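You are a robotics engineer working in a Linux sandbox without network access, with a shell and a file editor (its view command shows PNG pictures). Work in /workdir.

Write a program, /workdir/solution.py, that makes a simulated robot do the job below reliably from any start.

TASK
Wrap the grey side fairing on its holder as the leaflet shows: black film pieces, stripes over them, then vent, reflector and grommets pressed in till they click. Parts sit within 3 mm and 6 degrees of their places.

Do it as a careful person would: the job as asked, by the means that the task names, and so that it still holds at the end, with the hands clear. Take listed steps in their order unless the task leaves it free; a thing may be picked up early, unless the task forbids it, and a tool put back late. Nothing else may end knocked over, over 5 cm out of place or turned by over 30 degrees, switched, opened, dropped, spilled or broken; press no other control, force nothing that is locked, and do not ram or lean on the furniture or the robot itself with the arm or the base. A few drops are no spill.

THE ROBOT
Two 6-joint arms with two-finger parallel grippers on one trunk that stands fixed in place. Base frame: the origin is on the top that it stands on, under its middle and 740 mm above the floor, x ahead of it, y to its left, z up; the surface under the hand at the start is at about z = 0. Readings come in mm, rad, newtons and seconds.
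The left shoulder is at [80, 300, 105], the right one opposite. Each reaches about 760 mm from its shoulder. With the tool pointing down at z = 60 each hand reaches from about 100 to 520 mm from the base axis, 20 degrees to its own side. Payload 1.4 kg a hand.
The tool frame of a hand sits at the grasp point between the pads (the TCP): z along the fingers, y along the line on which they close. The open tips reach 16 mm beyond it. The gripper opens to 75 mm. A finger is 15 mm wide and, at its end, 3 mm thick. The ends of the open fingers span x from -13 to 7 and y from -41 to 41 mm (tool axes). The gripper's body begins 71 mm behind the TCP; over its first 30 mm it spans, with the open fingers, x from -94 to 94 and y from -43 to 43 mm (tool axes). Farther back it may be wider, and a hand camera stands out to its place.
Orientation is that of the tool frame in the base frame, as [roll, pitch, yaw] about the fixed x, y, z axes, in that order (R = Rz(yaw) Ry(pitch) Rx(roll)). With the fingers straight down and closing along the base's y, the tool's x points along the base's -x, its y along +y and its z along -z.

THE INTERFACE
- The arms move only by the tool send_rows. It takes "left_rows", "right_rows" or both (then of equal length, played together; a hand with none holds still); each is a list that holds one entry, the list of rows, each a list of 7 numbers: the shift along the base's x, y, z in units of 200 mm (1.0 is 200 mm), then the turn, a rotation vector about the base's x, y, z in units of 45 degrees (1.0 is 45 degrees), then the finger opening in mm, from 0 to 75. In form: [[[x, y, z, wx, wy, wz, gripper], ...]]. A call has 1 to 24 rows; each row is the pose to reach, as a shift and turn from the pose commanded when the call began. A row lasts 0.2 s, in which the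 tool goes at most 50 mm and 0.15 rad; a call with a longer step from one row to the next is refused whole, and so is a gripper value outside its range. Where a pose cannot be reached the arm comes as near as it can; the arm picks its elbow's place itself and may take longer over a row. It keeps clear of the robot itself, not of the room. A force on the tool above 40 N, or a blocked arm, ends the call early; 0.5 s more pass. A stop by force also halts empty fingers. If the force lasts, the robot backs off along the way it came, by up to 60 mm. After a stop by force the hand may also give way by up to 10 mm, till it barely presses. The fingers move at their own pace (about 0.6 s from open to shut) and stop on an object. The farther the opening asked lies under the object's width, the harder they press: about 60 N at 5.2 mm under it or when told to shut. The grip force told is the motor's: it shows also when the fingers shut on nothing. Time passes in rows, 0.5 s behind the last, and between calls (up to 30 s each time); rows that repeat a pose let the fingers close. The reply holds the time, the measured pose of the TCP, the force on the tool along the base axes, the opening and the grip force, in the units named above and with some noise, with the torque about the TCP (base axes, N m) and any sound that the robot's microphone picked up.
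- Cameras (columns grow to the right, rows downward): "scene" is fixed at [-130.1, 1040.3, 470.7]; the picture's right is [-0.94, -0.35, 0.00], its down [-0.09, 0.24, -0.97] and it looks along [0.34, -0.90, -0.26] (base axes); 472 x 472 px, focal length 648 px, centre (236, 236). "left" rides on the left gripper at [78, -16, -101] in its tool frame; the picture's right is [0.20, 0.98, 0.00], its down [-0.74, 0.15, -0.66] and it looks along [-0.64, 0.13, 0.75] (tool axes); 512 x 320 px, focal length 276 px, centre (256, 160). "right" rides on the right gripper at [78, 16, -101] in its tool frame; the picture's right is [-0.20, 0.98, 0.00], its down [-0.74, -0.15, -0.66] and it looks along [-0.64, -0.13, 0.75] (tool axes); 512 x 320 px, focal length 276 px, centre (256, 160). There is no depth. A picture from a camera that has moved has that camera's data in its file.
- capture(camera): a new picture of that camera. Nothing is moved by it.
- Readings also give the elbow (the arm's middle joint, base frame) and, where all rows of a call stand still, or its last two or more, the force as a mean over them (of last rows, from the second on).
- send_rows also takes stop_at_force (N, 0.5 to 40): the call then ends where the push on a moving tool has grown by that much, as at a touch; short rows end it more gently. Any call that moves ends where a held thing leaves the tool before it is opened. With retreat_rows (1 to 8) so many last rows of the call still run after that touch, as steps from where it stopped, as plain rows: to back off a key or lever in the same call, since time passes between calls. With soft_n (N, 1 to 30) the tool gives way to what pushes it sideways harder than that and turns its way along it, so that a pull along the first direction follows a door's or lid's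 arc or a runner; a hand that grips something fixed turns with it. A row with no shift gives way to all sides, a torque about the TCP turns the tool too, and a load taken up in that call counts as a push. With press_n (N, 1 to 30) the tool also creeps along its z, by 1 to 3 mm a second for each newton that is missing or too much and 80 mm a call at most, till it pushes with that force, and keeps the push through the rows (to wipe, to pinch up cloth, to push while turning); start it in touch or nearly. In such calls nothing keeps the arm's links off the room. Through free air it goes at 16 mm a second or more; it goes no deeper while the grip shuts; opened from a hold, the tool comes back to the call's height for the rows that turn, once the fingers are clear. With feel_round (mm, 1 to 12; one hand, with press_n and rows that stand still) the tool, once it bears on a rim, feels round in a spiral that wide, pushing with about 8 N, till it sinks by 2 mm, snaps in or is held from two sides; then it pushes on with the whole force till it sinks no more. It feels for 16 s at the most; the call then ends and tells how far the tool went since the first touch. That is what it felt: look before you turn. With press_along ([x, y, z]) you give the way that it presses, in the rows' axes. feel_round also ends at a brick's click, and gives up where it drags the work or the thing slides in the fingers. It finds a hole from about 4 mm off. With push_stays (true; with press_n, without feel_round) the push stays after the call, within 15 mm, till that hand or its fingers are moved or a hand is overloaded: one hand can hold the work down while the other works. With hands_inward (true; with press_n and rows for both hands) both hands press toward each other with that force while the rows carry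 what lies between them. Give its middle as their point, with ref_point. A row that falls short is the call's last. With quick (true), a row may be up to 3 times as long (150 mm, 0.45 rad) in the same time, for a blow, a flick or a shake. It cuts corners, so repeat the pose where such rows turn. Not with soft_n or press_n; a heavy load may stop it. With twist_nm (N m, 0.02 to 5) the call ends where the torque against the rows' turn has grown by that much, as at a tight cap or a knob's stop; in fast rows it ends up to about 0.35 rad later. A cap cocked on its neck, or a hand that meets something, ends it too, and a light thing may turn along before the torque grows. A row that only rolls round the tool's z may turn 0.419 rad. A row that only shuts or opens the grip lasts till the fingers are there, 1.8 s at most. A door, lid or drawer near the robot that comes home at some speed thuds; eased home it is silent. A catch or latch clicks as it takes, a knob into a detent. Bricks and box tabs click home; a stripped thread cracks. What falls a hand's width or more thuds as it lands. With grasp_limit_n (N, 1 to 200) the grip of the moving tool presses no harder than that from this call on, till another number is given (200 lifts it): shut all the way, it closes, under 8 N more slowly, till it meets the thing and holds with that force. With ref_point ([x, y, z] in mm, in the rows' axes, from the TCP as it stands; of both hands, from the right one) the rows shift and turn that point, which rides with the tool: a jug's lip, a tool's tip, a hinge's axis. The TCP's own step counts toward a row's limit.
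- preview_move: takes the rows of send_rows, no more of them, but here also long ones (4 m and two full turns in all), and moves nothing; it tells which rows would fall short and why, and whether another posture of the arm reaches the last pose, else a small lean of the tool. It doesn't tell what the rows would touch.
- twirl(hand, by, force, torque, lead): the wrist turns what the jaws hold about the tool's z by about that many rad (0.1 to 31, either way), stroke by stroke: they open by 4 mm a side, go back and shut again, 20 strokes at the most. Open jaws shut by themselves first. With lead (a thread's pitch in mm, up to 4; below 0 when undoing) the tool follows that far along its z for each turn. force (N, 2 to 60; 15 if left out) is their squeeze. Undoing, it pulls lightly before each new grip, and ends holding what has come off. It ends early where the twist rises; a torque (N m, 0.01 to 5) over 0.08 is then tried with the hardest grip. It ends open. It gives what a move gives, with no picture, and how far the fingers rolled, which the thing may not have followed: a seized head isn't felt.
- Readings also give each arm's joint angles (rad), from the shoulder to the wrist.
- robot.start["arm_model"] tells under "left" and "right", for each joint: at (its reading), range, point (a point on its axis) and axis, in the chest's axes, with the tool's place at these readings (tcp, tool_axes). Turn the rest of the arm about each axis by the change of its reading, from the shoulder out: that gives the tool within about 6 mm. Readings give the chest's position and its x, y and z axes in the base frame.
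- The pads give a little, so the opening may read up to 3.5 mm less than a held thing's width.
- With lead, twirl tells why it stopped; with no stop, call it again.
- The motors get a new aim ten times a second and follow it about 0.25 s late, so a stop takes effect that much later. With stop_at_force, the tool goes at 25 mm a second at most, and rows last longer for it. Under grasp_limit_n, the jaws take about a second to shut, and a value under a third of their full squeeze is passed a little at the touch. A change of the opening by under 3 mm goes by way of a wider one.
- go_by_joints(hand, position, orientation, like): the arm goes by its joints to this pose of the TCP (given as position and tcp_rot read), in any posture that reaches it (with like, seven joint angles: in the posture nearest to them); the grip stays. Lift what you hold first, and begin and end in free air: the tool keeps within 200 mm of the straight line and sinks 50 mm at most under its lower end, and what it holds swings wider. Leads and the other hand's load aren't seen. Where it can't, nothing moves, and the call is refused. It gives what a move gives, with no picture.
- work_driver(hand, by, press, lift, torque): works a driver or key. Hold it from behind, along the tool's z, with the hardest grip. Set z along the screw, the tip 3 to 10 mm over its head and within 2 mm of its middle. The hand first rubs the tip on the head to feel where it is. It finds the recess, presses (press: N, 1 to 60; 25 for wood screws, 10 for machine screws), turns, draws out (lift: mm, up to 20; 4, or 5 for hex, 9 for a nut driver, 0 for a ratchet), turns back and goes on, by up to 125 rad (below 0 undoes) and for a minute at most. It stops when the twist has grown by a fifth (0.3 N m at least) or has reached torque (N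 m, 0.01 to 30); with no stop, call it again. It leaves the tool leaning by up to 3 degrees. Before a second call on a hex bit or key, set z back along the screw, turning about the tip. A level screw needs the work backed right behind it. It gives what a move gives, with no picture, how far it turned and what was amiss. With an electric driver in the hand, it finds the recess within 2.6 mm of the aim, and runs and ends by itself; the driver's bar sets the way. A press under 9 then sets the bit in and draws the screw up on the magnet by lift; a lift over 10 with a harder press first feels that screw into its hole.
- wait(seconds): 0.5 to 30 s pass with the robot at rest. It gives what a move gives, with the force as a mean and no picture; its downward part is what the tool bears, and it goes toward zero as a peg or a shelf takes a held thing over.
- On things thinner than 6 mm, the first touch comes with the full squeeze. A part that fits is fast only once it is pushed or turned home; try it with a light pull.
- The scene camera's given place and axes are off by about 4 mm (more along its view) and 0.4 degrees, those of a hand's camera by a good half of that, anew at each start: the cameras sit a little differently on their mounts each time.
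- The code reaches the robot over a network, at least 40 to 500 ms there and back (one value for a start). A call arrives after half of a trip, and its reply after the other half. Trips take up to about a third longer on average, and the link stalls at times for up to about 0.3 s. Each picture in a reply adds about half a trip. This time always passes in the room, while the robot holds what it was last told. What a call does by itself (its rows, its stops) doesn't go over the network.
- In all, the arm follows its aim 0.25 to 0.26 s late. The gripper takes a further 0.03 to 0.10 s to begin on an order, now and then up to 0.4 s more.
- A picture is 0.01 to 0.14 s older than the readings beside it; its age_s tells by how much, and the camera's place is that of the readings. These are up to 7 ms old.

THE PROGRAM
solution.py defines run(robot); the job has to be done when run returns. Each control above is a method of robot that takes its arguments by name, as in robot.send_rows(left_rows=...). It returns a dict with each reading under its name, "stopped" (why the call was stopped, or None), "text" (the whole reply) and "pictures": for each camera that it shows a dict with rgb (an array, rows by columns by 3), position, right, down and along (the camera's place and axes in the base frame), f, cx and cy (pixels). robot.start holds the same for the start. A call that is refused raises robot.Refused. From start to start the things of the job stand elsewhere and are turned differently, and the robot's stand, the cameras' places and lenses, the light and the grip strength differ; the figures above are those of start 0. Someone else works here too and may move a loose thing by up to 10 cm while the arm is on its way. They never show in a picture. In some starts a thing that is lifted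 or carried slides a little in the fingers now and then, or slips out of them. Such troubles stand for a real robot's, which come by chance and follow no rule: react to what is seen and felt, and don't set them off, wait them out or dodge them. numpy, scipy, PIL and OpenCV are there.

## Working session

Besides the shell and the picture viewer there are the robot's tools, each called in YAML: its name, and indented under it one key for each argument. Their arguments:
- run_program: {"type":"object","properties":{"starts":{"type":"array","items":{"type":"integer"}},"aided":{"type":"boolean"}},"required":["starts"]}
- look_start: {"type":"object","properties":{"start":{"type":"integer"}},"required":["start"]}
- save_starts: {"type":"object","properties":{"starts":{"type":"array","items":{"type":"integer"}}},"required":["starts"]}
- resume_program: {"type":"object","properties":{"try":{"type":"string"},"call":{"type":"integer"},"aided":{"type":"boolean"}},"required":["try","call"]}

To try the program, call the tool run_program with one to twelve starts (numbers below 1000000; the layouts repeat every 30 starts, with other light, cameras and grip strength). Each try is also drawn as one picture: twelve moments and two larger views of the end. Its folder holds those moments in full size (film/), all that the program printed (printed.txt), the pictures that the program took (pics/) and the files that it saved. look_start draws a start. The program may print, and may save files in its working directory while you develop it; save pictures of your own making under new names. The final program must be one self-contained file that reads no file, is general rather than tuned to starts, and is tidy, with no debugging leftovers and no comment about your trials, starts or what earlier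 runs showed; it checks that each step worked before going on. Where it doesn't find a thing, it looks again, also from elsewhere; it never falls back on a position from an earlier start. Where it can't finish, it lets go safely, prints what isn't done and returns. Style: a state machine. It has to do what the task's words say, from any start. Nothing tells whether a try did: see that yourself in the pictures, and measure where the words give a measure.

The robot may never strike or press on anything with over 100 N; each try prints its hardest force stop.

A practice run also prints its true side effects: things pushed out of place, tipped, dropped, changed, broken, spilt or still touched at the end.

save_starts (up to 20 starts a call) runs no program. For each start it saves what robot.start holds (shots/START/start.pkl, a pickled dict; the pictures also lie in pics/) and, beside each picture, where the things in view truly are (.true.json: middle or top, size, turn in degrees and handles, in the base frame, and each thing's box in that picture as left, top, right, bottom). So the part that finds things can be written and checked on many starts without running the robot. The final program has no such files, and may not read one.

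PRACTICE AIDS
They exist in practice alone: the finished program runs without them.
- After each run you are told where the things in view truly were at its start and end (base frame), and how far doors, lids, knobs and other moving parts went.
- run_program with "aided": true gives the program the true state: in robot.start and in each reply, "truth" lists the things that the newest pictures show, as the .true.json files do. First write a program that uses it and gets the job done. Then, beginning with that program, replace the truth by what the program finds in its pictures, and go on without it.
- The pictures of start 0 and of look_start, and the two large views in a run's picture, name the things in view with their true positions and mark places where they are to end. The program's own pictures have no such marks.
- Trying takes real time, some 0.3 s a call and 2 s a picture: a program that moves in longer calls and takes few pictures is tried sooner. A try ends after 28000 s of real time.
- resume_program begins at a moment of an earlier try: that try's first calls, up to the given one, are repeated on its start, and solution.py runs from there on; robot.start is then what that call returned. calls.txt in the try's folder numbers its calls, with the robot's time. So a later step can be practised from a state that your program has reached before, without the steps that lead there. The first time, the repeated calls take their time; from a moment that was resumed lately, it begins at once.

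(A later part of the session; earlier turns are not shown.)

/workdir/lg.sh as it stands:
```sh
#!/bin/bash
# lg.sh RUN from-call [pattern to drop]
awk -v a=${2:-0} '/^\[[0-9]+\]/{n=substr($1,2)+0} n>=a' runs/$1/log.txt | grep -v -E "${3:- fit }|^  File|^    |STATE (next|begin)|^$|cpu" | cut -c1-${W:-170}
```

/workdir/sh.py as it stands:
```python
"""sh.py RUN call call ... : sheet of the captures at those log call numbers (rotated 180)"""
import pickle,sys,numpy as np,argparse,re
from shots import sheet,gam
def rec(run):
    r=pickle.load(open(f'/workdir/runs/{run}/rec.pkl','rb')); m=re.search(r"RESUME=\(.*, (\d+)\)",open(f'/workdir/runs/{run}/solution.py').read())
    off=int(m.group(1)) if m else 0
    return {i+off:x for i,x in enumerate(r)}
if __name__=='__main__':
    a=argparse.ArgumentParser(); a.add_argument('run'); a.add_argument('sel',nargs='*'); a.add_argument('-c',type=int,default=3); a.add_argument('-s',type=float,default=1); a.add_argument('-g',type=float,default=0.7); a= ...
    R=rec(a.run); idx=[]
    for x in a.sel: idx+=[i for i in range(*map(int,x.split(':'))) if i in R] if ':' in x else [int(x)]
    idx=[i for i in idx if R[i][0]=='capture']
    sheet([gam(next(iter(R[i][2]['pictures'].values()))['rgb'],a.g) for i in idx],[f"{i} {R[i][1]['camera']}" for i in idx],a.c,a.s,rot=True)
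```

```bash
cd /workdir && cat src/i_part.py
```

```text
# ---------------------------------------------------------------------------- pressing parts in

# At the pick and at the hole, the hand first stops this far off and takes a picture.
STAND_OFF = 28
# A round peg feels for its hole so many times, at these places round where it was seen.
PROBES = 20
OFFSETS = np.c_[(*grid(*[np.arange(-5, 5.1, 0.5)] * 2), np.zeros(441))]
# How far the hand can lean over the bench, towards its camera and away from it.
LEANS = deg([-47, 35])
# How often a part may be put down and taken again, and what speaks against each time.
RELAYS, RELAY_COST = 7, 14
# With more than this against taking a part, a liner block beside it is pushed away.
CRAMPED = 12

# A way to take a part. grasp is the tool's pose in the part's frame, turned about the peg by heading and
# leaning from it by lean. The hand comes to the part rolled sideways; the part rights itself in the pads.
Pick = collections.namedtuple('Pick', 'cost arm grasp roll opening heading lean')
# Where to bring a part that is held so: to the pose goal, which is a seat if the hole is named.
Way = collections.namedtuple('Way', 'cost pick goal hole')


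def nose_down(along, height, pitch=deg(11)):
    """The vent's pose, from its seat, with the narrow end dipped into the slot."""
    nose = -28 * X
    return shift(nose + vec(along, 0, height)) @ turn(Y, -pitch) @ shift(-nose)


class Search:
    """Looks over the bench, patch by patch, and keeps the blobs that may be parts."""

    def __init__(self, cell):
        self.cell, self.blobs = cell, []
        x, y = grid(np.arange(130, 620, 20), np.arange(-700, 440, 20))
        self.spots = np.c_[x, y, np.full(len(x), 21)]
        self.unseen, self.bare = np.ones(len(x), bool), np.zeros(len(x), bool)

    def arms_for(self, point):
        return sorted(self.cell.arms.values(), key=lambda arm: norm(shoulder(arm.hand) - point))

    def look(self, arm, points, distance, toward, level=21):
        """A picture of the points, with everything blanked out that stands above that level; or None."""
        self.cell.park(arm.other)
        view = arm.look_at(points, distance, toward)
        if view is None:
            return None
        view.cover([apply(block @ film.on_liner, film.outline)
                    for hand, block in self.cell.blocks.items() for film in self.cell.films_on(hand)], 7)
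        return self.cell.bench.blank_out(view, level)

    def expect(self, part, point):
        """Takes the part to be at the point, and the bench round it as not seen."""
        self.unseen |= norm(self.spots - point) < 130
        self.blobs = [blob for blob in self.blobs if norm(blob[0] - point) > 25] + [(point, part, -1)]

    def scan(self, around, slant):
        """Looks at the best patch that is still unseen."""
        bench = self.cell.bench
        possible = (bench.distance(self.spots, VAGUE) > 0) & (apply(inv(self.cell.fairing), self.spots)[:, 0] < 450)
        self.unseen &= possible
        spots = self.spots[self.unseen]
        if not len(spots):
            return
        near = norm(spots[:, None] - spots) < 110
        best = np.argmax(np.sqrt(near.sum(1)) / (norm(spots - around) + 120))
        patch, toward = spots[near[best]], vec((spots[best, 0] - 250) / 800, slant, -1)
        first, second = self.arms_for(patch.mean(0))
        view = self.look(first, patch, 290, toward) or self.look(second, patch, 290, toward)
        self.unseen &= norm(self.spots - spots[best]) > 35
        if view is None:
            return
        floor = self.spots - 15 * Z
        sight = floor - view.eye
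        seen = (view.shows(floor, 12) & ~bench.hides(floor, view.eye, VAGUE)
                & (norm(sight) < 440) & (unit(sight)[:, 2] < -0.6))
        self.unseen &= ~seen
        _, warm, _ = view.colours(view.project(floor[seen]))
        self.bare[seen] = (warm > 0.3) & (warm < 0.62)
        for blob in spot_parts(view):
            if norm(self.spots[possible] - blob[0]).min() < 25:
                twins = [b for b in self.blobs if norm(b[0] - blob[0]) < 18 and b[1] is blob[1]]
                self.blobs = [b for b in self.blobs if norm(b[0] - blob[0]) >= 18 or b[1] is not blob[1]]
                self.blobs.append(min(twins + [blob], key=lambda b: b[2]))

    def close_ups(self, arm, part, point):
        """Up to three pictures of a part near the point, from different directions."""
        level = max(point[2] + 3, 21)
        rim = corners((-1, -1, 0), (1, 1, 0))[::2] * 0.8 * part.radius + (*point[:2], level + 1)
        points = np.vstack([rim, point, point])
        outward = unit((point - shoulder(arm.hand)) * (1, 1, 0))
        views = [self.look(arm, points, 160, toward, level) or self.look(arm, points, 250, toward, level)
                 for toward in vec(0.75, 0.1, 0.75)[:, None] * apply(turn(Z, deg([-50, 0, 50])), outward) - Z]
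        return [view for view in views if view is not None]

    def examine(self, part, point):
        """The kind and pose of what lies near the point and is shaped like the part, as one camera sees it."""
        first, second = self.arms_for(point)
        views = self.close_ups(first, part, point)
        if len(views) < 2:
            views = max(views, self.close_ups(second, part, point), key=len)
        matches = [(*recognise(views, kind, point), kind) for kind in PARTS if views and kind.round == part.round]
        _, pose, kind = max([(0, None, None), *matches], key=lambda match: match[0])
        return kind, pose

    def find(self, part, around):
        """The pose of a loose part of this kind. The search spreads out from a point."""
        for slant in (0, 0.35, -0.35):
            examined, missed = [], []
            while True:
                thorough = not self.unseen.any()
                likely = [k for k, (point, kind, doubt) in enumerate(self.blobs)
                          if kind.round == part.round and all(norm(point - other) > 15 for other in examined)
                          and (thorough or (doubt < 0.55 and (kind is part or any(norm(point - m) < 125 for m in missed))))]
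                if likely:
                    point = self.blobs.pop(min(likely, key=lambda k: self.blobs[k][2] + (self.blobs[k][1] is not part)))[0]
                    examined.append(point)
                    kind, pose = self.examine(part, point)
                    if kind is not None:
                        self.blobs = [b for b in self.blobs if norm(b[0] - place(pose)) > kind.radius]
                        if kind is part:
                            return pose
                        self.blobs.append((point, kind, 0))
                    elif not thorough and len(missed) < 2:
                        self.unseen |= norm(self.spots - point) < 110
                        around = point
                        missed.append(point)
                elif thorough:
                    break
                else:
                    self.scan(around, slant)
            self.unseen[:] = True
        raise Hopeless(f'no loose {part.name} is to be seen')

    def free_spots(self):
        """Places on the bench where a part can be put down."""
        floor = self.spots * (1, 1, 0)
        taken = ~self.bare | (self.cell.bench.distance(self.spots - 15 * Z, VAGUE + ('bench',)) < 10)
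        for point, _, _ in self.blobs:
            taken |= norm(self.spots - point) < 25
        return floor[(norm(floor[:, None] - floor[taken]) > 30).all(1)]

    def find_room(self):
        """Looks round till enough such places are known."""
        while self.unseen.any() and len(self.free_spots()) < 25:
            self.scan(place(self.cell.fairing) - 100 * X, 0)

    def crowded(self, points):
        """Which of the points are low over a patch of the bench that is not known to be bare."""
        low = points[..., 2] < 48
        low[low] = norm((points[low][:, None] - self.spots[~self.bare])[..., :2]).min(1, initial=99) < 35
        return low


class Planner:
    """Chooses arm, grasp and goal for a part that lies in some pose, and has been put down so many times.

    It keeps away from the shunned tool poses, in which something has gone wrong.
    """

    def __init__(self, cell, part, pose, relays=0, shunned=()):
        self.cell, self.part, self.pose, self.relays, self.shunned = cell, part, pose, relays, shunned
        self.upright = pose[2, 2] > np.cos(deg(14))

    def grasps(self, heading, lean, along=0):
        height = np.where(self.part.round | (abs(np.sin(heading)) < 0.5), self.part.grip_at, 1)
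        middle = np.multiply.outer(along, X) + np.multiply.outer(height, Z)
        return shift(middle) @ turn(Z, heading) @ turn(Y, lean + np.pi) @ shift(2.8 * Z)

    def cost_of(self, arm, tools, opening, way_off):
        """What speaks against these tool poses, and against the way to them; inf if they are not possible."""
        downward = np.arccos(np.clip(-tools[:, 2, 2], -1, 1))
        costs = np.where(downward < deg(48.5), (downward / deg(30)) ** 2 + np.maximum(tools[:, 2, 0], 0), np.inf)
        for poses in (tools, way_off):
            fine = np.isfinite(costs)
            costs[fine] += arm.strain(poses[fine], opening, ('clutter',), brushing=9)
        fine = np.isfinite(costs)
        costs[fine] += 3 * self.cell.search.crowded(apply(tools[fine], HAND_ENDS)).any(-1)
        for tool in self.shunned:
            costs += 5 * (norm(place(tools) - place(tool)) < 60) * (norm(rotvec(tools @ inv(tool))) < deg(35))
        return costs

    def hidden(self, arm, tools):
        """How much of the part the camera cannot see as the hand stands off from these tool poses."""
        points = apply(self.pose, corners(self.part.low * (1, 1, 0), self.part.high))
        eyes = place(tools @ shift(-STAND_OFF * Z) @ arm.mount)
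        return self.cell.bench.hides(points, eyes[..., None, :], VAGUE + ('bench', 'board', 'holder')).mean(-1)

    def picks(self, arm):
        """The best way to take the part with each different hold on it."""
        part, upright = self.part, self.upright
        heading, lean, along, roll, slack = grid(
            deg(range(0, 360, 10 if part.round else 90)), deg(range(-40, 41, 10) if upright else range(-180, 180, 5)),
            [0, -16, 16] if upright and not part.round else [0], deg([0, -6, 6, -12, 12] if upright else [0]), (15, 8))
        along = along * (abs(np.sin(heading)) < 0.5)
        grasps = self.grasps(heading, lean, along)
        tools = self.pose @ grasps @ turn(X, roll)
        openings = np.minimum(part.width(grasps) + slack, WIDE).round()
        costs = (12 * (self.pose @ grasps)[:, 2, 1] ** 2 + abs(along) / 5 + abs(roll) / deg(3) + 2 * (slack < 15)
                 + 5 * self.hidden(arm, tools))
        for opening in np.unique(openings):
            same = openings == opening
            costs[same] += self.cost_of(arm, tools[same], opening, tools[same] @ shift(-STAND_OFF * Z))
        order = np.argsort(costs)
        best = order[np.unique(np.c_[lean, along, heading * (not part.round)][order], axis=0, return_index=True)[1]]
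        return [Pick(costs[k], arm, grasps[k], roll[k], openings[k], heading[k], lean[k])
                for k in best if np.isfinite(costs[k])]

    def all_picks(self):
        return [pick for arm in self.cell.arms.values() for pick in self.picks(arm)]

    def ways_in(self, pick):
        """The best way to bring the part, held so, to each of its free holes."""
        part, fairing = self.part, self.cell.fairing
        if abs(pick.lean) > deg(41) or not (part.round or abs(np.sin(pick.heading)) < 0.5):
            return
        spins = turn(Z, deg(np.arange(0, 360 if part.round else 1, 15)))
        for hole, at in part.places.items():
            if hole not in self.cell.done:
                goals = fairing @ shift(at) @ spins
                tools = goals @ shift(2 * Z) @ pick.grasp
                entries = tools if part.round else goals @ nose_down(25, 0) @ pick.grasp
                inward = unit((place(fairing) - place(tools)) * (1, 1, 0))
                costs = (self.cost_of(pick.arm, tools, part.width(pick.grasp) + 8, shift((STAND_OFF + 5) * Z) @ tools)
                         + pick.arm.strain(entries, part.width(pick.grasp), ('clutter',), brushing=6)
                         + 0.4 * (tools[:, :3, 0] * inward).sum(1) + max(-pick.lean / deg(10) - 1, 0))
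                yield Way(pick.cost + costs.min(), pick, goals[costs.argmin()], hole)

    def righted(self, lean):
        """The most upright of its rests that the part can be put down to from such a hold, and its tilt then."""
        least = abs(lean - np.clip(lean, *LEANS))
        rest = int(np.argmax(least < self.part.rests[:, 1]))
        return rest, np.sign(lean) * max(least, self.part.rests[rest, 0])

    def resting(self, places, tilt, heading):
        """The part's poses on these places of the bench, tilted as by a hand that holds it with that heading."""
        attitude = turn(Y, -tilt) @ turn(Z, -heading)
        return places @ shift(-apply(attitude, self.part.points)[:, 2].min() * Z) @ attitude

    def onward(self, places, tilt, heading):
        """What speaks against taking the part anew from each of these places, where it rests so."""
        poses, costs = self.resting(places, tilt, heading), []
        for arm, flip, slant in itertools.product(self.cell.arms.values(), (1, -1), deg([-42, -20, 0, 33])):
            way_round, lean = (heading if tilt else 0) + np.pi * (flip < 0), flip * tilt + slant
            grasp = self.grasps(way_round, lean)
            ways = self.ways_in(Pick(0, arm, grasp, 0, 0, way_round, lean))
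            tools, opening = poses @ grasp, min(self.part.width(grasp) + 15, WIDE)
            costs.append(min([RELAY_COST * (1 + self.righted(lean)[0]), *(way.cost for way in ways)])
                         + self.cost_of(arm, tools, opening, tools @ shift(-STAND_OFF * Z)))
        return np.min(costs, 0)

    def ways_down(self, picks):
        """The best way to put the part down from each hold: more upright if that can be, else better turned."""
        part, spots = self.part, self.cell.search.free_spots()
        if not len(spots):
            return
        chosen = [np.argsort(norm(spots - wanted))[:40:5] for wanted in (place(self.pose), vec(240, 0, 0))]
        places = (shift(spots[np.unique(chosen)])[:, None] @ turn(Z, deg(np.arange(0, 360, 30)))).reshape(-1, 4, 4)
        onward = functools.lru_cache(None)(functools.partial(self.onward, places))
        present = np.argmin(abs(part.rests[:, 0] - np.arccos(np.clip(self.pose[2, 2], -1, 1))))
        for pick in picks:
            rest, tilt = self.righted(pick.lean)
            settled = np.sign(tilt) * part.rests[rest, 0]
            goals = self.resting(places, tilt, pick.heading)
            tools = goals @ pick.grasp
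            costs = (self.cost_of(pick.arm, tools, pick.opening, shift(STAND_OFF * Z) @ tools)
                     + onward(settled, 0 if part.round else pick.heading) + 15 * abs(tilt - settled)
                     + 4 * self.relays * (rest >= present) + norm(place(goals) - place(self.pose)) / 300)
            yield Way(pick.cost + RELAY_COST + costs.min(), pick, goals[costs.argmin()], None)

    def best(self):
        """The best way. A part that lies on its side, or that must change hands, is put down first."""
        picks = self.all_picks()
        ways = [way for pick in picks for way in self.ways_in(pick)]
        if picks and all(way.cost > min(pick.cost for pick in picks) + RELAY_COST for way in ways):
            ways += self.ways_down(picks)
        ways = [way for way in ways if np.isfinite(way.cost)]
        if not ways:
            raise Trouble(f'neither arm can take the {self.part.name} where it lies')
        return min(ways, key=lambda way: way.cost)


class PartWork:
    """The states that take one part from the bench to its hole. Each returns the next state."""

    def __init__(self, cell, part):
        self.cell, self.part, self.name = cell, part, part.name
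        self.pose = self.pick = self.arm = self.grasp = self.goal = self.hole = self.seat = self.last_seen = None
        self.relays, self.touches, self.made_out, self.shunned = 0, 0, False, []

    def recovery(self, state):
        """The state to go on with after trouble in that state."""
        if self.arm is not None:
            self.shunned.append(self.arm.tool)
        if self.holds():
            return self.put_back
        return self.back_off if state == self.take else self.look_again

    def give_up(self, state):
        if self.holds():
            self.put_back()
            self.set_down()

    def begin(self):
        if self.relays > RELAYS:
            raise Hopeless(f'the {self.name} cannot be brought to its hole')
        search = self.cell.search
        search.find_room()
        self.pose = search.find(self.part, place(self.cell.fairing) if self.last_seen is None else self.last_seen)
        self.pose[2, 3] -= min(apply(self.pose, self.part.points)[:, 2].min() + 2, 0)
        self.last_seen = apply(self.pose, self.part.middle)
        return self.make_room

    def make_room(self):
        """Pushes a liner block away, once at most, if the hand does not fit between it and the part."""
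        cell = self.cell
        for hand, arm in cell.arms.items():
            near = hand not in cell.shoved and cell.bench.solids[hand + ' block'].distance(self.last_seen) < 45
            cramped = near and all(pick.cost > CRAMPED for pick in self.planner.all_picks())
            if cramped and cell.shove_block(arm, self.last_seen):
                return self.look_again
        return self.approach

    def back_off(self):
        self.let_go(self.pick.opening)
        return self.look_again

    def look_again(self):
        if self.last_seen is not None:
            self.cell.search.expect(self.part, self.last_seen)
        return self.begin

    @property
    def planner(self):
        return Planner(self.cell, self.part, self.pose, self.relays, self.shunned)

    def plan(self):
        _, self.pick, self.goal, self.hole = self.planner.best()
        self.arm, self.grasp, self.seat = self.pick.arm, self.pick.grasp, inv(self.cell.fairing) @ self.goal

    # Taking the part.

    @property
    def taking(self):
        """The tool's pose as it takes the part."""
        return self.pose @ self.pick.grasp @ turn(X, self.pick.roll)

    def astray(self, distance):
        """How far the tool is, along its axes, from standing off that far from the part."""
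        return abs(place(inv(self.taking @ shift(-distance * Z)) @ self.arm.tool))

    def close_in(self, distance, within, pace):
        """Goes to that distance from the part, and corrects by what the camera shows from there."""
        arm = self.arm
        for _ in range(3):
            arm.glide(self.taking @ shift(-distance * Z), pace=pace, rest=3)
            view = self.cell.bench.blank_out(arm.snap(), apply(self.pose, self.part.middle)[2] + 3)
            if norm(self.astray(distance)) > 12 or view.shows(apply(self.pose, self.part.points)).mean() < 0.3:
                break
            pose, _ = locate_part(view, self.part, self.pose, vec(3, 3, 1.7) * (1 + distance / 100))
            if pose is None:
                raise Trouble(f'the {self.name} is no longer where it was')
            self.pose = pose
            if (self.astray(distance) < within).all():
                break
        if (self.astray(distance) > np.add(within, 4)).any():
            raise Trouble(f'the {arm.hand} hand does not get to the {self.name}')

    def approach(self):
        """Brings the open fingers over the part, and makes sure where it is."""
        self.plan()
        arm = self.arm
        self.cell.park(arm.other)
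        arm.travel(arm.first_in_reach(shift(np.outer((18, 9, 0), Z)) @ self.taking @ shift(-STAND_OFF * Z)),
                   self.pick.opening)
        self.close_in(STAND_OFF, (5, 4, 6), 12)
        return self.take

    def in_hand(self, view):
        """Sees how the part sits in the fingers; tells whether it was made out."""
        spread = vec(2, 2, 2) if self.part.round else vec(6, 6, 2.5)
        pose, fitted = locate_part(view, self.part, view.tool @ inv(self.grasp), spread)
        if fitted or (pose is not None and not self.part.round):
            self.grasp = inv(pose) @ view.tool
        return fitted

    def holds(self):
        return self.arm is not None and self.arm.grip == SHUT and self.arm.opening > 1

    def insist_on_hold(self):
        if not self.holds():
            raise Trouble(f'the {self.name} is not in the fingers')
        if self.hole is not None and self.arm.opening < 8:
            raise Trouble(f'the {self.name} is held by its edge only')

    def take(self):
        arm = self.arm
        arm.glide(self.taking @ shift(-16 * Z), pace=6)
        self.close_in(0, (2, 1.2, 1.6), 5)
        self.grasp = self.pick.grasp @ shift(place(inv(self.taking) @ arm.tool) * (1, 0, 1))
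        arm.set_grip(SHUT, grasp_limit_n=30)
        arm.glide(arm.first_in_reach(shift(np.outer((10, 0), Z)) @ self.taking),
                  arm.first_in_reach(shift(np.outer((5, 0), Z)) @ self.taking @ shift(-STAND_OFF * Z)), pace=8, rest=3)
        self.insist_on_hold()
        self.made_out, self.touches = self.in_hand(arm.snap()), 0
        return self.set_down if self.hole is None else self.bring

    def carry(self):
        """Brings the part to a pose over the goal."""
        arm = self.arm
        overs = shift(np.outer((STAND_OFF + 5, 24, 16), Z)) @ self.goal @ self.grasp
        with arm.carrying(apply(inv(self.grasp), corners(self.part.low, self.part.high))):
            arm.travel(arm.first_in_reach(overs), pace=25, rest=3)
        self.insist_on_hold()

    def let_go(self, opening):
        arm = self.arm
        arm.push(0 * Z)
        arm.set_grip(opening, grasp_limit_n=200)
        arm.glide(arm.tool @ shift(-14 * Z), shift(14 * Z) @ arm.tool @ shift(-14 * Z), pace=8)

    def put_back(self):
        """Chooses where to put down a part that does not go in, so as to take it afresh."""
        ways = self.planner.ways_down([self.pick._replace(grasp=self.grasp)])
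        self.goal, self.hole = next((way.goal for way in ways if np.isfinite(way.cost)), self.pose), None
        return self.set_down

    def set_down(self):
        self.carry()
        self.last_seen, self.relays = apply(self.goal, self.part.middle), self.relays + 1
        self.arm.glide(shift(-4 * Z) @ self.goal @ self.grasp, pace=4, rest=2, in_air=False)
        self.let_go(self.pick.opening)
        return self.look_again

    # Putting it in.

    def sight(self):
        """Sees where the seat is and how the part sits in the fingers; tells whether the part was made out."""
        cell, view = self.cell, self.arm.snap()
        fairing = self.goal @ inv(self.seat)
        fit = Fit([view.without([apply(view.tool @ inv(self.grasp), self.part.points)], 5)],
                  lambda v, pose: fairing_edges(v, pose, cell.done), fairing,
                  (2, 2, 1.2, 0.003, 0.003, 0.006), (7, 5, 3, 2))
        if fit.found >= 20 and fit.share > 0.5:
            fairing = fit.pose
        self.goal = fairing @ self.seat
        return self.in_hand(view.without([apply(fairing, points) for points in dark_things(cell.done)], 2))

    def bring(self):
        """Brings the part over its hole."""
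        self.carry()
        self.last_seen = apply(self.goal, self.part.middle)
        if not self.sight() and not self.made_out and self.relays < 2:
            raise Trouble(f'the {self.name} sits askew in the fingers')
        return self.touch

    def held_pose(self):
        """Where the part is, from its seat."""
        return inv(self.goal) @ self.arm.tool @ inv(self.grasp)

    @property
    def run_up(self):
        """From where the hand comes before it goes down, so that the play in its joints is always the same."""
        return 5 * unit(np.cross(Z, place(self.goal) - shoulder(self.arm.hand)))

    def move_part(self, poses):
        """Lifts the part clear and moves it through these poses, counted from its seat, a row for each."""
        rising = shift(max(self.part.depth + 3 - place(self.held_pose())[2], 0) * Z) @ self.arm.tool
        tools = self.goal @ poses @ self.grasp
        self.arm.play(self.arm.solve(np.array([rising, rising, *[shift(self.run_up) @ tools[0]] * 2, *tools])),
                      in_air=False)
        self.insist_on_hold()
        return place(self.held_pose())

    def touch(self):
        """Sets the peg down beside its hole. That tells how far from the camera the part is."""
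        arm, part = self.arm, self.part
        if self.touches == 2:
            raise Trouble(f'the {self.name} does not find its hole')
        beside = self.grasp[:3, :2] @ (0 if part.round else 8, (-1) ** self.touches * 5.5) * (1, 1, 0)
        self.touches, arm.heard = self.touches + 1, ''
        over = self.goal @ shift(beside + (part.depth + 6) * Z) @ self.grasp
        arm.glide(shift(max(place(over)[2] - place(arm.tool)[2], 0) * Z) @ arm.tool, shift(self.run_up) @ over, over,
                  pace=6, rest=2)
        arm.glide(shift(-13 * Z) @ over, pace=3, rest=2, in_air=False)
        self.insist_on_hold()
        self.sight()
        pose = self.held_pose()
        ray = unit(place(pose) - apply(inv(self.goal), place(arm.camera(arm.q))))
        doubt = 9 * ray * ray[2] + 0.7 * Z
        height = np.clip(apply(pose, part.points)[:, 2].min(), -7, 7)
        self.grasp = inv(self.goal @ shift(-height * doubt / doubt[2]) @ pose) @ arm.tool
        return self.probe if part.round else self.slide

    def probe(self):
        """Feels for the hole with a round peg, each time where it is now most likely to be."""
        part = self.part
        heights = np.r_[part.depth + 3, part.depth + 3, np.arange(part.depth + 3, -1, -3), -1, -1]
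        stops, wanted, drift = place(self.held_pose())[None], np.zeros(3), np.zeros(3)
        for _ in range(PROBES):
            stop = self.move_part(shift(wanted - drift + np.outer(heights, Z)))
            if stop[2] < np.median(stops[:, 2]) - 1.8 or self.clicked():
                return self.push_home
            stops, drift = np.vstack([stops, stop]), drift + 0.4 * (stop - wanted) * (1, 1, 0)
            near = np.exp(-0.5 * norm(OFFSETS[:, None] - stops * (1, 1, 0)) ** 2)
            likely = (1 + (norm(OFFSETS) / (2 + 2 * self.touches)) ** 2) ** -4
            wanted = OFFSETS[np.argmax(likely * (1 - 0.85 * near).prod(1))]
        return self.touch

    def slide(self):
        """Dips the vent's narrow end in where the slot is wide, slides it along, and lowers the other end."""
        way = [nose_down(0, 12, 0), nose_down(25, 12), nose_down(25, 12), nose_down(25, -2), nose_down(25, -2),
               nose_down(-9, -2), nose_down(-9, -2), nose_down(-8, -4, 0), nose_down(0, -4, 0), nose_down(0, -4, 0)]
        poses = np.concatenate([between(a, b, np.arange(1, rows + 1) / rows)
                                for a, b, rows in zip(way, way[1:], (4, 2, 4, 1, 8, 1, 5, 2, 2))])
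        for aside in (0, 2, -2):
            if self.move_part(shift(aside * Y) @ poses)[2] < 2.5 or self.clicked():
                return self.push_home
        return self.touch

    def clicked(self):
        return self.arm.heard.rfind('snap') > self.arm.heard.rfind('pop')

    def push_home(self):
        """Pushes the part in as far as the fingers let it, and lets go."""
        if not self.clicked():
            self.arm.push(-0.5 * self.part.bears * Z)
        self.let_go(self.part.width(self.grasp) + 8)
        return self.check if self.clicked() else self.press

    def press(self):
        """Presses on the part with the shut fingertips, harder and harder, until it clicks."""
        arm, part = self.arm, self.part
        spots = part.high * Z + np.outer([0] if part.round else [0, -16, 16], X)
        tools = arm.fingertips_on(apply(self.goal, spots), Z)
        if tools is None:
            raise Trouble(f'the {self.name} cannot be pressed')
        arm.travel(shift(22 * Z) @ tools[0], SHUT)
        for most, tool in itertools.product((0.6, 1), tools):
            arm.glide(shift(7 * Z) @ tool, pace=6, rest=2)
            arm.settle(shift(7 * Z) @ tool, 1, 2)
            arm.glide(shift(-2 * Z) @ tool, pace=3, rest=1, in_air=False)
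            for force in np.linspace(0.4, 1, 3) * most * part.bears:
                if not self.clicked():
                    arm.push(-force * Z)
            arm.push(0 * Z)
            arm.glide(shift(9 * Z) @ tool, pace=6)
            if self.clicked():
                break
        arm.glide(shift(16 * Z) @ arm.tool, pace=10)
        return self.check

    def check(self):
        """With the hand clear of it, the part has to have clicked in and not come out again."""
        if not self.clicked():
            raise Trouble(f'the {self.name} does not click')
        cell, part = self.cell, self.part
        cell.bench.solids[self.hole] = Solid.box(part.low, part.high).at(cell.fairing @ self.seat)
        cell.done[self.hole] = self.seat
```

```bash
cd /workdir && sed -n 130,150p runs/069_start86/calls.txt | cut -c1-260; ls runs/069_start86/pics | tail -30; W=200 ./lg.sh 069_start86 135 2>/dev/null | head -40
```

```text
130 308.1 s capture
131 309.7 s send_rows
132 312.0 s send_rows
133 312.4 s capture
134 314.3 s send_rows
135 314.7 s capture
136 316.6 s send_rows
137 317.0 s capture
138 319.8 s send_rows
139 322.0 s send_rows
140 323.5 s send_rows
141 325.0 s send_rows
142 326.8 s send_rows
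143 330.9 s send_rows
144 331.3 s capture
145 333.7 s send_rows
146 334.1 s capture
147 338.0 s send_rows
148 338.4 s capture
149 347.1 s send_rows
150 347.5 s capture
178_left.json
178_left.png
180_left.json
180_left.png
183_left.json
183_left.png
185_left.json
185_left.png
187_left.json
187_left.png
190_right.json
190_right.png
194_left.json
194_left.png
196_left.json
196_left.png
199_right.json
199_right.png
204_left.json
204_left.png
207_right.json
207_right.png
211_left.json
211_left.png
214_right.json
214_right.png
218_right.json
218_right.png
220_right.json
220_right.png
[135] locate [ 1.  -0.7  0.2] True 
[137] locate [-0.1  0.1 -0. ] True 
[137] astray 0 [0.48 0.06 0.41]
[139] PRINT Trouble: the vent is not in the fingers
[139] STATE back_off vent t 322.0
[142] STATE look_again vent t 326.8
[148] examine vent [156. 121.  11.] None
[150] scan unseen 635 [('g', 537, -124, 0.4), ('g', 313, -186, 0.2)]
[152] scan unseen 580 [('g', 537, -124, 0.4), ('g', 313, -186, 0.2), ('r', 456, 230, 0.2)]
[154] scan unseen 554 [('g', 537, -124, 0.4), ('g', 313, -186, 0.2), ('r', 456, 230, 0.2)]
[157] scan unseen 436 [('g', 537, -124, 0.4), ('g', 313, -186, 0.2), ('r', 456, 230, 0.2), ('g', 235, -308, 0.4)]
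[160] scan unseen 379 [('g', 537, -124, 0.4), ('g', 313, -186, 0.2), ('r', 456, 230, 0.2), ('g', 235, -308, 0.4)]
[162] scan unseen 369 [('g', 537, -124, 0.4), ('g', 313, -186, 0.2), ('r', 456, 230, 0.2), ('g', 235, -308, 0.4)]
[165] scan unseen 347 [('g', 313, -186, 0.2), ('g', 235, -308, 0.4), ('g', 544, -126, 0.2), ('r', 456, 230, 0.2)]
[169] scan unseen 316 [('g', 313, -186, 0.2), ('g', 235, -308, 0.4), ('g', 544, -126, 0.2), ('r', 456, 230, 0.2)]
[172] scan unseen 305 [('g', 313, -186, 0.2), ('g', 235, -308, 0.4), ('g', 544, -126, 0.2), ('v', 415, 294, 1.1), ('g', 165, -245, 1.0), ('r', 456, 230, 0.2)]
[175] scan unseen 287 [('g', 313, -186, 0.2), ('g', 235, -308, 0.4), ('v', 415, 294, 1.1), ('g', 165, -245, 1.0), ('g', 541, -124, 0.1), ('r', 457, 228, 0.1)]
[178] scan unseen 279 [('g', 313, -186, 0.2), ('g', 235, -308, 0.4), ('v', 415, 294, 1.1), ('g', 165, -245, 1.0), ('g', 546, -124, 0.1), ('r', 457, 228, 0.1)]
[181] scan unseen 191 [('v', 415, 294, 1.1), ('g', 165, -245, 1.0), ('g', 546, -124, 0.1), ('r', 457, 228, 0.1), ('g', 235, -308, 0.4), ('g', 318, -191, 0.1)]
[183] scan unseen 188 [('v', 415, 294, 1.1), ('g', 165, -245, 1.0), ('g', 546, -124, 0.1), ('g', 318, -191, 0.1), ('g', 237, -310, 0.1), ('v', 169, -262, 1.1), ('v', 359, 275, 1.0), ('r', 457, 228, 0.
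[185] WATCHDOG
[185] PRINT DEV WATCHDOG
```

```bash
cd /workdir && python3 mx.py -c 3 -s 1 069_start86:130,133,135,137,144,146,148 ; sed -n 1,5p mx.py
```

```text
"""mx.py [-c cols] [-s scale] [-z x,y,w,h] run:call ... -> v/m.png"""
import sys,argparse,numpy as np
from sh import rec
from shots import sheet,gam
a=argparse.ArgumentParser(); a.add_argument('sel',nargs='*'); a.add_argument('-c',type=int,default=3); a.add_argument('-s',type=float,default=1); a.add_argument('-g',type=float,default=0.6); a.add_argument('-z',default=None); a=a.parse_args()
```

View /workdir/v/m.png

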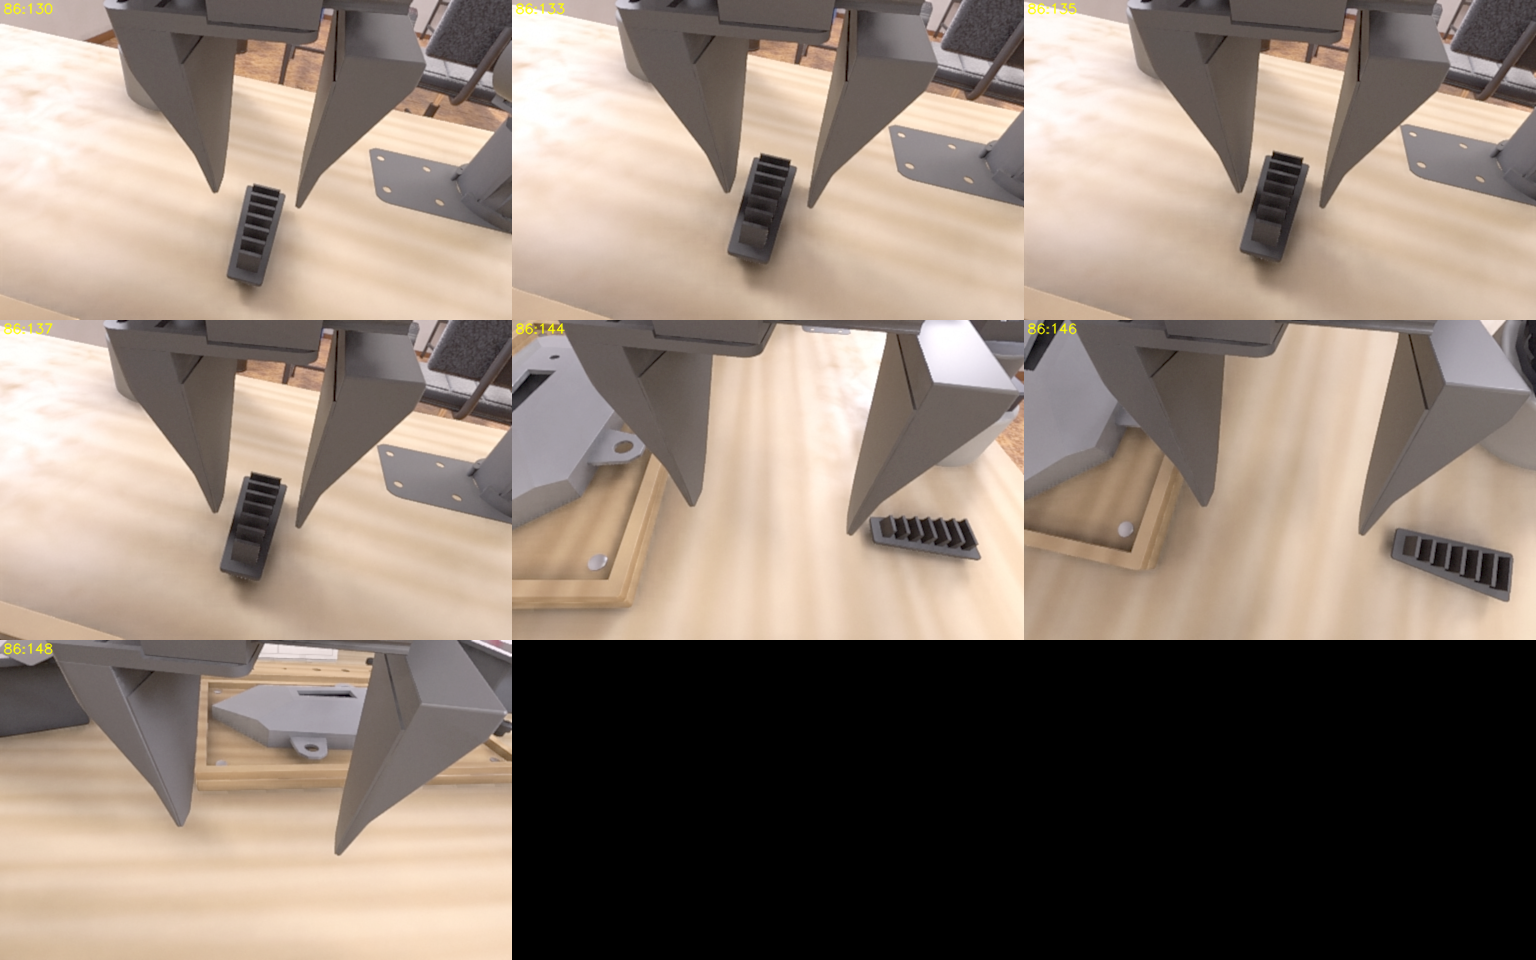

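```bash
cd /workdir && cat src/a_head.py src/b_arm.py src/g_cell.py src/j_job.py
```

```text
"""Wraps the grey side fairing: four black films, two stripes, then vent, reflector and grommets.

The job is a state machine (class Job, at the end). Everything is found with the hand cameras by
fitting shape models to edges in the pictures; the fits to the fairing also calibrate the arms.
Lengths are in mm, angles in rad, poses are 4 x 4 matrices in the base frame. A tool pose has
its origin between the fingertips.
"""
import collections
import contextlib
import copy
import functools
import itertools

import cv2
import numpy as np
from scipy.optimize import minimize
from scipy.sparse.csgraph import dijkstra
from scipy.spatial.transform import Rotation

# ---------------------------------------------------------------------------------- geometry

X, Y, Z = np.eye(3)
deg = np.radians


def vec(*values):
    return np.array(values, float)


def norm(v):
    return np.linalg.norm(v, axis=-1)


def unit(v):
    return v / np.maximum(norm(v), 1e-9)[..., None]


def shift(p):
    p = np.asarray(p, float)
    pose = np.tile(np.eye(4), p.shape[:-1] + (1, 1))
    pose[..., :3, 3] = p
    return pose


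def turn(axis, angle=1.0):
    """Pose(s) turned by angle about axis; without an angle, axis is a rotation vector."""
    w = np.asarray(angle, float)[..., None] * axis
    pose = shift(np.zeros(w.shape))
    pose[..., :3, :3] = Rotation.from_rotvec(w.reshape(-1, 3)).as_matrix().reshape(w.shape + (3,))
    return pose


def frame(origin, x, z):
    """Pose(s) with this z axis and an x axis as near to x as can be."""
    origin, x, z = np.broadcast_arrays(origin, x, unit(z))
    y = unit(np.cross(z, x))
    pose = shift(origin)
    pose[..., :3, :3] = np.stack([np.cross(y, z), y, z], -1)
    return pose


def place(pose):
    return pose[..., :3, 3]


def rotvec(pose):
    r = pose[..., :3, :3]
    return Rotation.from_matrix(r.reshape(-1, 3, 3)).as_rotvec().reshape(r.shape[:-1])


def inv(pose):
    return np.linalg.inv(pose)


def apply(pose, points):
    """Points, given in the frame of the pose(s), in the frame outside it."""
    moved = points @ np.swapaxes(pose[..., :3, :3], -1, -2)
    return moved + (place(pose) if np.ndim(points) == 1 else place(pose)[..., None, :])


def nudge(step):
    """The small pose with this shift and rotation vector."""
    return shift(step[..., :3]) @ turn(step[..., 3:])


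def step_of(pose):
    return np.concatenate([place(pose), rotvec(pose)], -1)


def spaced(a, b, spacing, least=1):
    """Evenly spaced fractions of the way from a to b, without the start."""
    count = max(least, int(np.ceil(norm(np.subtract(b, a)) / spacing)))
    return np.arange(1, count + 1) / count


def between(a, b, fractions):
    """Poses on the straight way from pose a to pose b."""
    poses = turn(rotvec(b @ inv(a)), fractions) @ a
    poses[..., :3, 3] = place(a) + np.asarray(fractions)[..., None] * (place(b) - place(a))
    return poses


def line_through(poses):
    """Poses close together on the straight lines from the first pose through the others."""
    return np.concatenate([between(a, b, spaced(place(a), place(b), 6, 3)) for a, b in zip(poses, poses[1:])])


def grid(*axes):
    """All combinations of the values, as one flat array for each axis."""
    return [a.ravel() for a in np.meshgrid(*axes, indexing='ij')]


def corners(low, high):
    return np.array(list(itertools.product(*zip(low, high))), float)


def sides(polygon):
    return zip(polygon, np.roll(polygon, -1, 0))


class Solid:
    """A convex body, given by its planes (outward normal, offset)."""

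    def __init__(self, planes):
        self.planes = np.asarray(planes, float)

    @classmethod
    def box(cls, low, high):
        return cls(np.c_[np.vstack([np.eye(3), -np.eye(3)]), np.r_[high, np.negative(low)]])

    def at(self, pose):
        normals = self.planes[:, :3] @ pose[:3, :3].T
        return Solid(np.c_[normals, self.planes[:, 3] + normals @ place(pose)])

    def distance(self, points):
        return (points @ self.planes[:, :3].T - self.planes[:, 3]).max(-1)

    def hides(self, points, eye, slack=0.4):
        """Which points lie behind the body, seen from eye."""
        out = points @ self.planes[:, :3].T - self.planes[:, 3] + slack
        rate = (eye - points) @ self.planes[:, :3].T
        cross = -out / np.where(abs(rate) < 1e-9, 1e-9, rate)
        enter = np.where(rate < 0, cross, 0).max(-1)
        leave = np.where(rate >= 0, cross, 1).min(-1)
        return np.maximum(enter, 0) < np.minimum(leave, 1)


# --------------------------------------------------------------------------- shape of an arm

SIDE = {'left': 1, 'right': -1}
JOINT_AXES = (Z, Y, Y, Y, X, Z)
JOINT_LOW = vec(-2.58, -1.535, 0.40, -1.535, -1.535, -2.059)
JOINT_HIGH = vec(2.58, 2.059, 3.054, 1.535, 1.535, 2.059)
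LINKS = np.array([(20, 0, 0), (0, 0, 264.03), (-60.03, 0, 245), (0, 0, 74.04), (0, 0, 0)], float)
WRIST_TO_TIP = vec(44, 0, 182.28)
TIP_TO_TCP = shift([0, 0, -16])
LINK_MASSES = ((1, 1.4, (0, 0, 132)), (2, 1.0, (-30, 0, 122)), (3, 0.45, (0, 0, 37)),
               (4, 0.4, (0, 0, 0)), (5, 0.7, (15, 0, 70)))
# Balls (link, x, y, z, radius) that cover the arm behind the gripper.
ARM_BALLS = np.array([(1, 0, 0, 90, 48), (1, 0, 0, 150, 48), (1, 0, 0, 210, 52), (2, -15, 0, 0, 68),
                      (2, -60, 0, 50, 52), (2, -60, 0, 105, 44), (2, -60, 0, 155, 42),
                      (2, -60, 0, 200, 42), (3, 0, 0, 0, 50), (3, -62, 0, 66, 54),
                      (5, 0, 0, -5, 40), (5, 0, 0, 28, 38), (5, 0, 0, 60, 38)], float)
WRIST_BALL = 9
# Balls round an arm's foot, from its shoulder.
FOOT_BALLS = np.array([(0, 0, -25, 69), (0, 0, -60, 69), (0, 40, -55, 62), (0, -40, -55, 62)], float)
# Cuts through a finger of the shut gripper: z, then from where to where it reaches in x and in y.
FINGER = np.array([(0, -6, 5.6, 0.2, 3.1), (-21.3, -24, 5.7, 0.4, 5.4), (-51, -51, 6.3, 2.4, 16.7),
                   (-61, -66, 6, 2, 25), (-68, -90, 6, 0, 28), (-82, -93, 6, 0, 28)])
GRIPPER_BODY = ((-93, -44, -102), (5, 44, -80))
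# What comes lowest when the hand leans: its camera, or the back of its body.
HAND_ENDS = np.array([(81, 0, -122), (-86, -30, -88), (-86, 30, -88)])


def shoulder(hand):
    return vec(60, 300 * SIDE[hand], 105)


def link_poses(hand, q):
    """Poses of the six links and, last, of the tool, for joint angles q[..., 6]."""
    poses = [shift(shoulder(hand)) @ turn(Z, q[..., 0])]
    for joint in range(1, 6):
        poses.append(poses[-1] @ shift(LINKS[joint - 1]) @ turn(JOINT_AXES[joint], q[..., joint]))
    return poses + [poses[-1] @ shift(WRIST_TO_TIP)]


def joints_for(hand, tool):
    """Joint angles that put the tool at the pose(s); out of reach, the elbow is past its limit."""
    wrist = apply(tool, -WRIST_TO_TIP) - shoulder(hand)
    swing = np.arctan2(wrist[..., 1], wrist[..., 0])
    m = turn(Z, -swing) @ tool
    pitch = (np.arctan2(m[..., 0, 2], m[..., 2, 2]) + 1) % (2 * np.pi) - 1
    out = norm(wrist[..., :2]) - LINKS[0, 0] - LINKS[3, 2] * np.sin(pitch)
    up = wrist[..., 2] - LINKS[3, 2] * np.cos(pitch)
    upper, fore = norm(LINKS[1:3])
    bend = np.arccos(np.clip((out ** 2 + up ** 2 - upper ** 2 - fore ** 2) / (2 * upper * fore), -1, 1))
    lift = np.arctan2(out, up) - np.arctan2(fore * np.sin(bend), upper + fore * np.cos(bend))
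    elbow = bend - np.arctan2(LINKS[2, 0], LINKS[2, 2])
    return np.stack([swing, lift, elbow, pitch - lift - elbow, np.arcsin(np.clip(-m[..., 1, 2], -1, 1)),
                     np.arctan2(m[..., 1, 0], m[..., 1, 1])], -1)


def joint_room(q):
    return np.minimum(q - JOINT_LOW, JOINT_HIGH - q).min(-1)


def gravity_torques(hand, q):
    poses = link_poses(hand, q)
    torques = np.zeros(q.shape)
    for link, mass, centre in LINK_MASSES:
        centre = apply(poses[link], vec(*centre))
        for joint in range(1, link + 1):
            moment = np.cross(centre - place(poses[joint]), -9.81e-3 * mass * Z)
            torques[..., joint] += (moment * (poses[joint][..., :3, :3] @ JOINT_AXES[joint])).sum(-1)
    return torques


def finger_pieces(opening):
    """Convex pieces (their corners, tool frame) of both fingers, from the tips back."""
    pieces = []
    for sign in (1, -1):
        rings = [[(x, sign * (opening / 2 + y), z) for x in (x0, x1) for y in (y0, y1)]
                 for z, x0, x1, y0, y1 in FINGER]
        pieces += [np.array(a + b) for a, b in zip(rings, rings[1:])]
    return pieces


def gripper_balls(hand, opening):
    """Balls (x, y, z, radius; tool frame) on the gripper, with more room the farther from the tips."""
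    balls = []
    for z in (0, -4, -9, -16, -25, -36, -48, -60, -68, -80):
        x0, x1, y0, y1 = (np.interp(-z, -FINGER[:, 0], column) for column in FINGER.T[1:])
        for x in np.linspace(x0, x1, 2 + int((x1 - x0) / 24)):
            balls += [(x, sign * (opening / 2 + y), z, -0.07 * z) for sign in (1, -1) for y in (y0, y1)]
    balls += [(x, y, -92, 16) for x in (-86, -57, -29, 0) for y in (-36, 0, 36)]
    side = SIDE[hand]
    return np.array(balls + [(81, -16 * side, -122, 24), (45, -12 * side, -126, 14), (10, -6 * side, -128, 14)])


def gripper_bulk(hand, opening):
    """Coarser balls on the gripper, as wide as the robot's guard against meeting itself takes it."""
    return np.array([(-48, 0, -72, 73), (81, -17 * SIDE[hand], -126, 34), (35, -10 * SIDE[hand], -126, 16)]
                    + [(x, sign * opening / 2, z, r) for x, z, r in ((0, -6, 5), (-8, -22, 15)) for sign in (1, -1)])


# ------------------------------------------------------------------------- the bench as a whole

class Cell:
    """The robot at its bench, and what it knows of the things there."""

    def __init__(self, robot):
        self.bench = Bench()
        self.arms = {hand: Arm(robot, hand, self.bench) for hand in SIDE}
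        left, right = self.arms.values()
        left.other, right.other = right, left
        self.calibration = Calibration([left, right])
        self.blocks, self.shoved = {}, set()
        self.done, self.faults = {}, []
        self.search = Search(self)

    @property
    def fairing(self):
        return self.calibration.fairing

    def park(self, arm):
        side = SIDE[arm.hand]
        ahead, x, y, z = grid([0.55, 0.75], [330, 290, 370], [380, 440, 320], [210, 250, 290])
        tools = frame(np.c_[x, side * y, z], -X, np.c_[ahead, 0 * x + 0.15 * side, 0 * x - 0.82])
        tool = arm.choose(tools, np.arange(len(tools), dtype=float), 15)
        if tool is None:
            raise Trouble(f'the {arm.hand} arm finds no place to wait')
        if norm(place(tool) - place(arm.tool)) > 10:
            arm.travel(tool)

    def sight_fairing(self, arm, view, search=False):
        """Fits the fairing in the view and calibrates with it; gives the fit or None."""
        fit = None if self.fairing is None else fit_fairing(view, self.fairing, self.done)
        if fit is None and search:
            fit = spot_fairing(view, (100, -420), (520, 320))
        if fit is not None:
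            self.calibration.add(arm, view, fit)
            self.bench.set_fairing(self.fairing)
        return fit

    def find_fairing(self, arm):
        for y in (-50, -190, 90, -50):
            guess = shift([300, y, 0]) @ turn(Z, deg(-90)) if self.fairing is None else self.fairing
            view = arm.look_at(apply(guess, RIM + 2 * Z), 390, vec(0.45, -0.3 * SIDE[arm.hand] + y / 1000, -0.85),
                               AJAR)
            if view is not None and self.sight_fairing(arm, view, search=True):
                return
        raise Trouble('the fairing is not to be seen')

    def calibrate(self, arm):
        """Finds the camera's true mount from the fingers, and the arm's errors from views of the fairing."""
        side = SIDE[arm.hand]
        views = [arm.view_of(arm.robot.start['pictures'][arm.hand])]
        views[0].opening = arm.robot.start[arm.hand + '_opening']
        self.find_fairing(arm)
        for toward, wrist in (((0.5, -0.3, -0.8), (0, 0)), ((0.1, -0.5, -0.85), (-0.4, 0.8)),
                              ((0.6, -0.1, -0.8), (0.6, -0.2)), ((0.7, -0.55, -0.5), (0, -1.2)),
                              ((0.2, -0.8, -0.55), (-0.6, 1.5)), ((0.5, -0.6, -0.6), (-0.7, -0.4)),
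                              ((0.3, -0.2, -0.9), (0.3, 0.6)), ((0.6, -0.4, -0.7), (0.3, -0.7))):
            view = arm.look_at(apply(self.fairing, RIM + 2 * Z), 280, vec(*toward) * (1, side, 1), AJAR,
                               wrist=side * vec(*wrist), stiffness=1.5)
            if view is not None and self.sight_fairing(arm, view, search=True):
                views.append(view)
        if len(views) < 5:
            raise Trouble(f'the {arm.hand} camera sees the fairing too badly')
        for view in views:
            view.camera = arm.told_mount
            view.covered[:] = 0
        fit = Fit(views, finger_edges, np.eye(4), (2, 2, 2, 1e-4, 1e-4, 1e-4), (9, 6, 4, 2, 2))
        arm.mount = inv(fit.pose) @ arm.told_mount
        for _ in range(3):
            self.calibration.improve()
        self.bench.set_fairing(self.fairing)

    def films_on(self, hand):
        return [film for film in FILMS if film.hand == hand and film.name not in self.done]

    def set_block(self, hand, pose):
        self.blocks[hand] = pose
        self.bench.set_block(hand, pose)

    def find_block(self, arm):
        """Looks for the arm's liner block; gives the view, and the block's pose as fitted in it."""
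        side = SIDE[arm.hand]
        around = self.blocks.get(arm.hand, shift(place(self.fairing) + (115, 320 * side, 0)))
        for aside, toward in (((0, 0, 0), (0.5, 0, -0.85)), ((-70, -60 * side, 0), (0.3, -0.2 * side, -0.9)),
                              ((0, 90 * side, 0), (0.6, 0.1 * side, -0.8))):
            view = arm.look_at(apply(around, LINER + 3 * Z) + aside, 300, vec(*toward))
            fit = view and spot_block(view, self.films_on(arm.hand), place(around) - 220, place(around) + 220)
            if fit:
                middle = apply(fit.pose, 70 * Z)
                self.set_block(arm.hand, frame(middle * (1, 1, 0), fit.pose[:3, 0], Z))
                return view, fit.pose
        raise Trouble(f'the {arm.hand} liner block is not to be seen')

    def shove_block(self, arm, point):
        """Slides the arm's liner block 2 cm away from a point beside it; tells whether the arm could."""
        self.shoved.add(arm.hand)
        self.park(arm.other)
        block = self.blocks[arm.hand]
        beside = apply(inv(block), point)
        lean, around, roll = grid(deg([0, 10, 20, 30]), deg(np.arange(0, 360, 30)), deg(np.arange(0, 360, 15)))
        for side in (np.sign(beside) * (Y, X))[(abs(beside) > BLOCK)[1::-1]]:
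            normal = block[:3, :3] @ side
            tools = (frame(apply(block, side * (BLOCK + 16) + 52 * Z), normal, -Z)
                     @ turn(Z, around) @ turn(Y, lean) @ turn(Z, roll))
            costs = (lean / deg(10) + 3 * abs(tools[:, :3, 2] @ normal)
                     + sum(arm.strain(shift(height * Z) @ tools, SHUT) for height in (0, 32)))
            if np.isfinite(costs.min()):
                arm.shove(tools[costs.argmin()], -29 * normal, 32)
                self.find_block(arm)
                return True
        return False


class Survey:
    """The states that calibrate the arms and find the fairing and the liner blocks."""
    name = 'survey of the bench'

    def __init__(self, cell):
        self.cell, self.arms = cell, list(cell.arms.values())

    def recovery(self, state):
        return state

    def give_up(self, state):
        """Nothing is held yet."""

    def begin(self):
        """Raises both hands over whatever may stand on the bench."""
        for arm in self.arms:
            up = shift((190 - arm.tcp[2, 3]) * Z) @ arm.tool
            outward = unit(np.cross(Z, place(up) - shoulder(arm.hand)))
            arm.glide(frame(place(up), up[:3, 0], apply(turn(outward, deg(-20)), -Z)))
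        return self.calibrate

    def calibrate(self):
        self.cell.park(self.arms[0].other)
        self.cell.calibrate(self.arms[0])
        del self.arms[0]
        return self.calibrate if self.arms else self.find_blocks

    def find_blocks(self):
        cell = self.cell
        for arm in cell.arms.values():
            if arm.hand not in cell.blocks:
                cell.park(arm.other)
                cell.find_block(arm)
        del cell.bench.solids['unknown']
        return None


# ----------------------------------------------------------------------------------- the job

TRIES = 5


class Job:
    """The state machine. A state is a method that returns the next state, or None when its work is done.

    A state that fails raises Trouble, or the robot refuses a call. Its work then names the state to go on
    with, a few times.
    """

    def __init__(self, robot):
        self.cell = Cell(robot)
        self.queue = ([Survey(self.cell)] + [FilmWork(self.cell, film) for film in FILMS]
                      + [PartWork(self.cell, part) for part in PARTS for _ in part.places])
        self.state, self.troubles = self.queue[0].begin, []

    def next_work(self):
        del self.queue[0]
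        self.troubles = []
        return self.queue[0].begin if self.queue else self.finish

    def give_up(self):
            self.queue[0].give_up(self.troubles[-1])
        self.cell.faults += [f'the {work.name} is not done' for work in self.queue]
        return self.finish

    def finish(self):
        """Takes the hands clear, and tells how it went."""
        for arm in self.cell.arms.values():
            arm.claim = []
                self.cell.park(arm)
        print('Amiss: ' + '; '.join(self.cell.faults) if self.cell.faults else 'The fairing is wrapped and fitted.')
        return self.end

    def end(self):
        """The last state."""

    def step(self):
        try:
            self.state = self.state() or self.next_work
        except Exception as trouble:
            print(f'Trouble: {trouble}')
            self.troubles.append(self.state)
            hopeless = isinstance(trouble, Hopeless) or len(self.troubles) >= TRIES
            self.state = self.give_up if hopeless else self.queue[0].recovery(self.state)

    def run(self):
        while self.state != self.end:
            self.step()


def run(robot):
    Job(robot).run()
```

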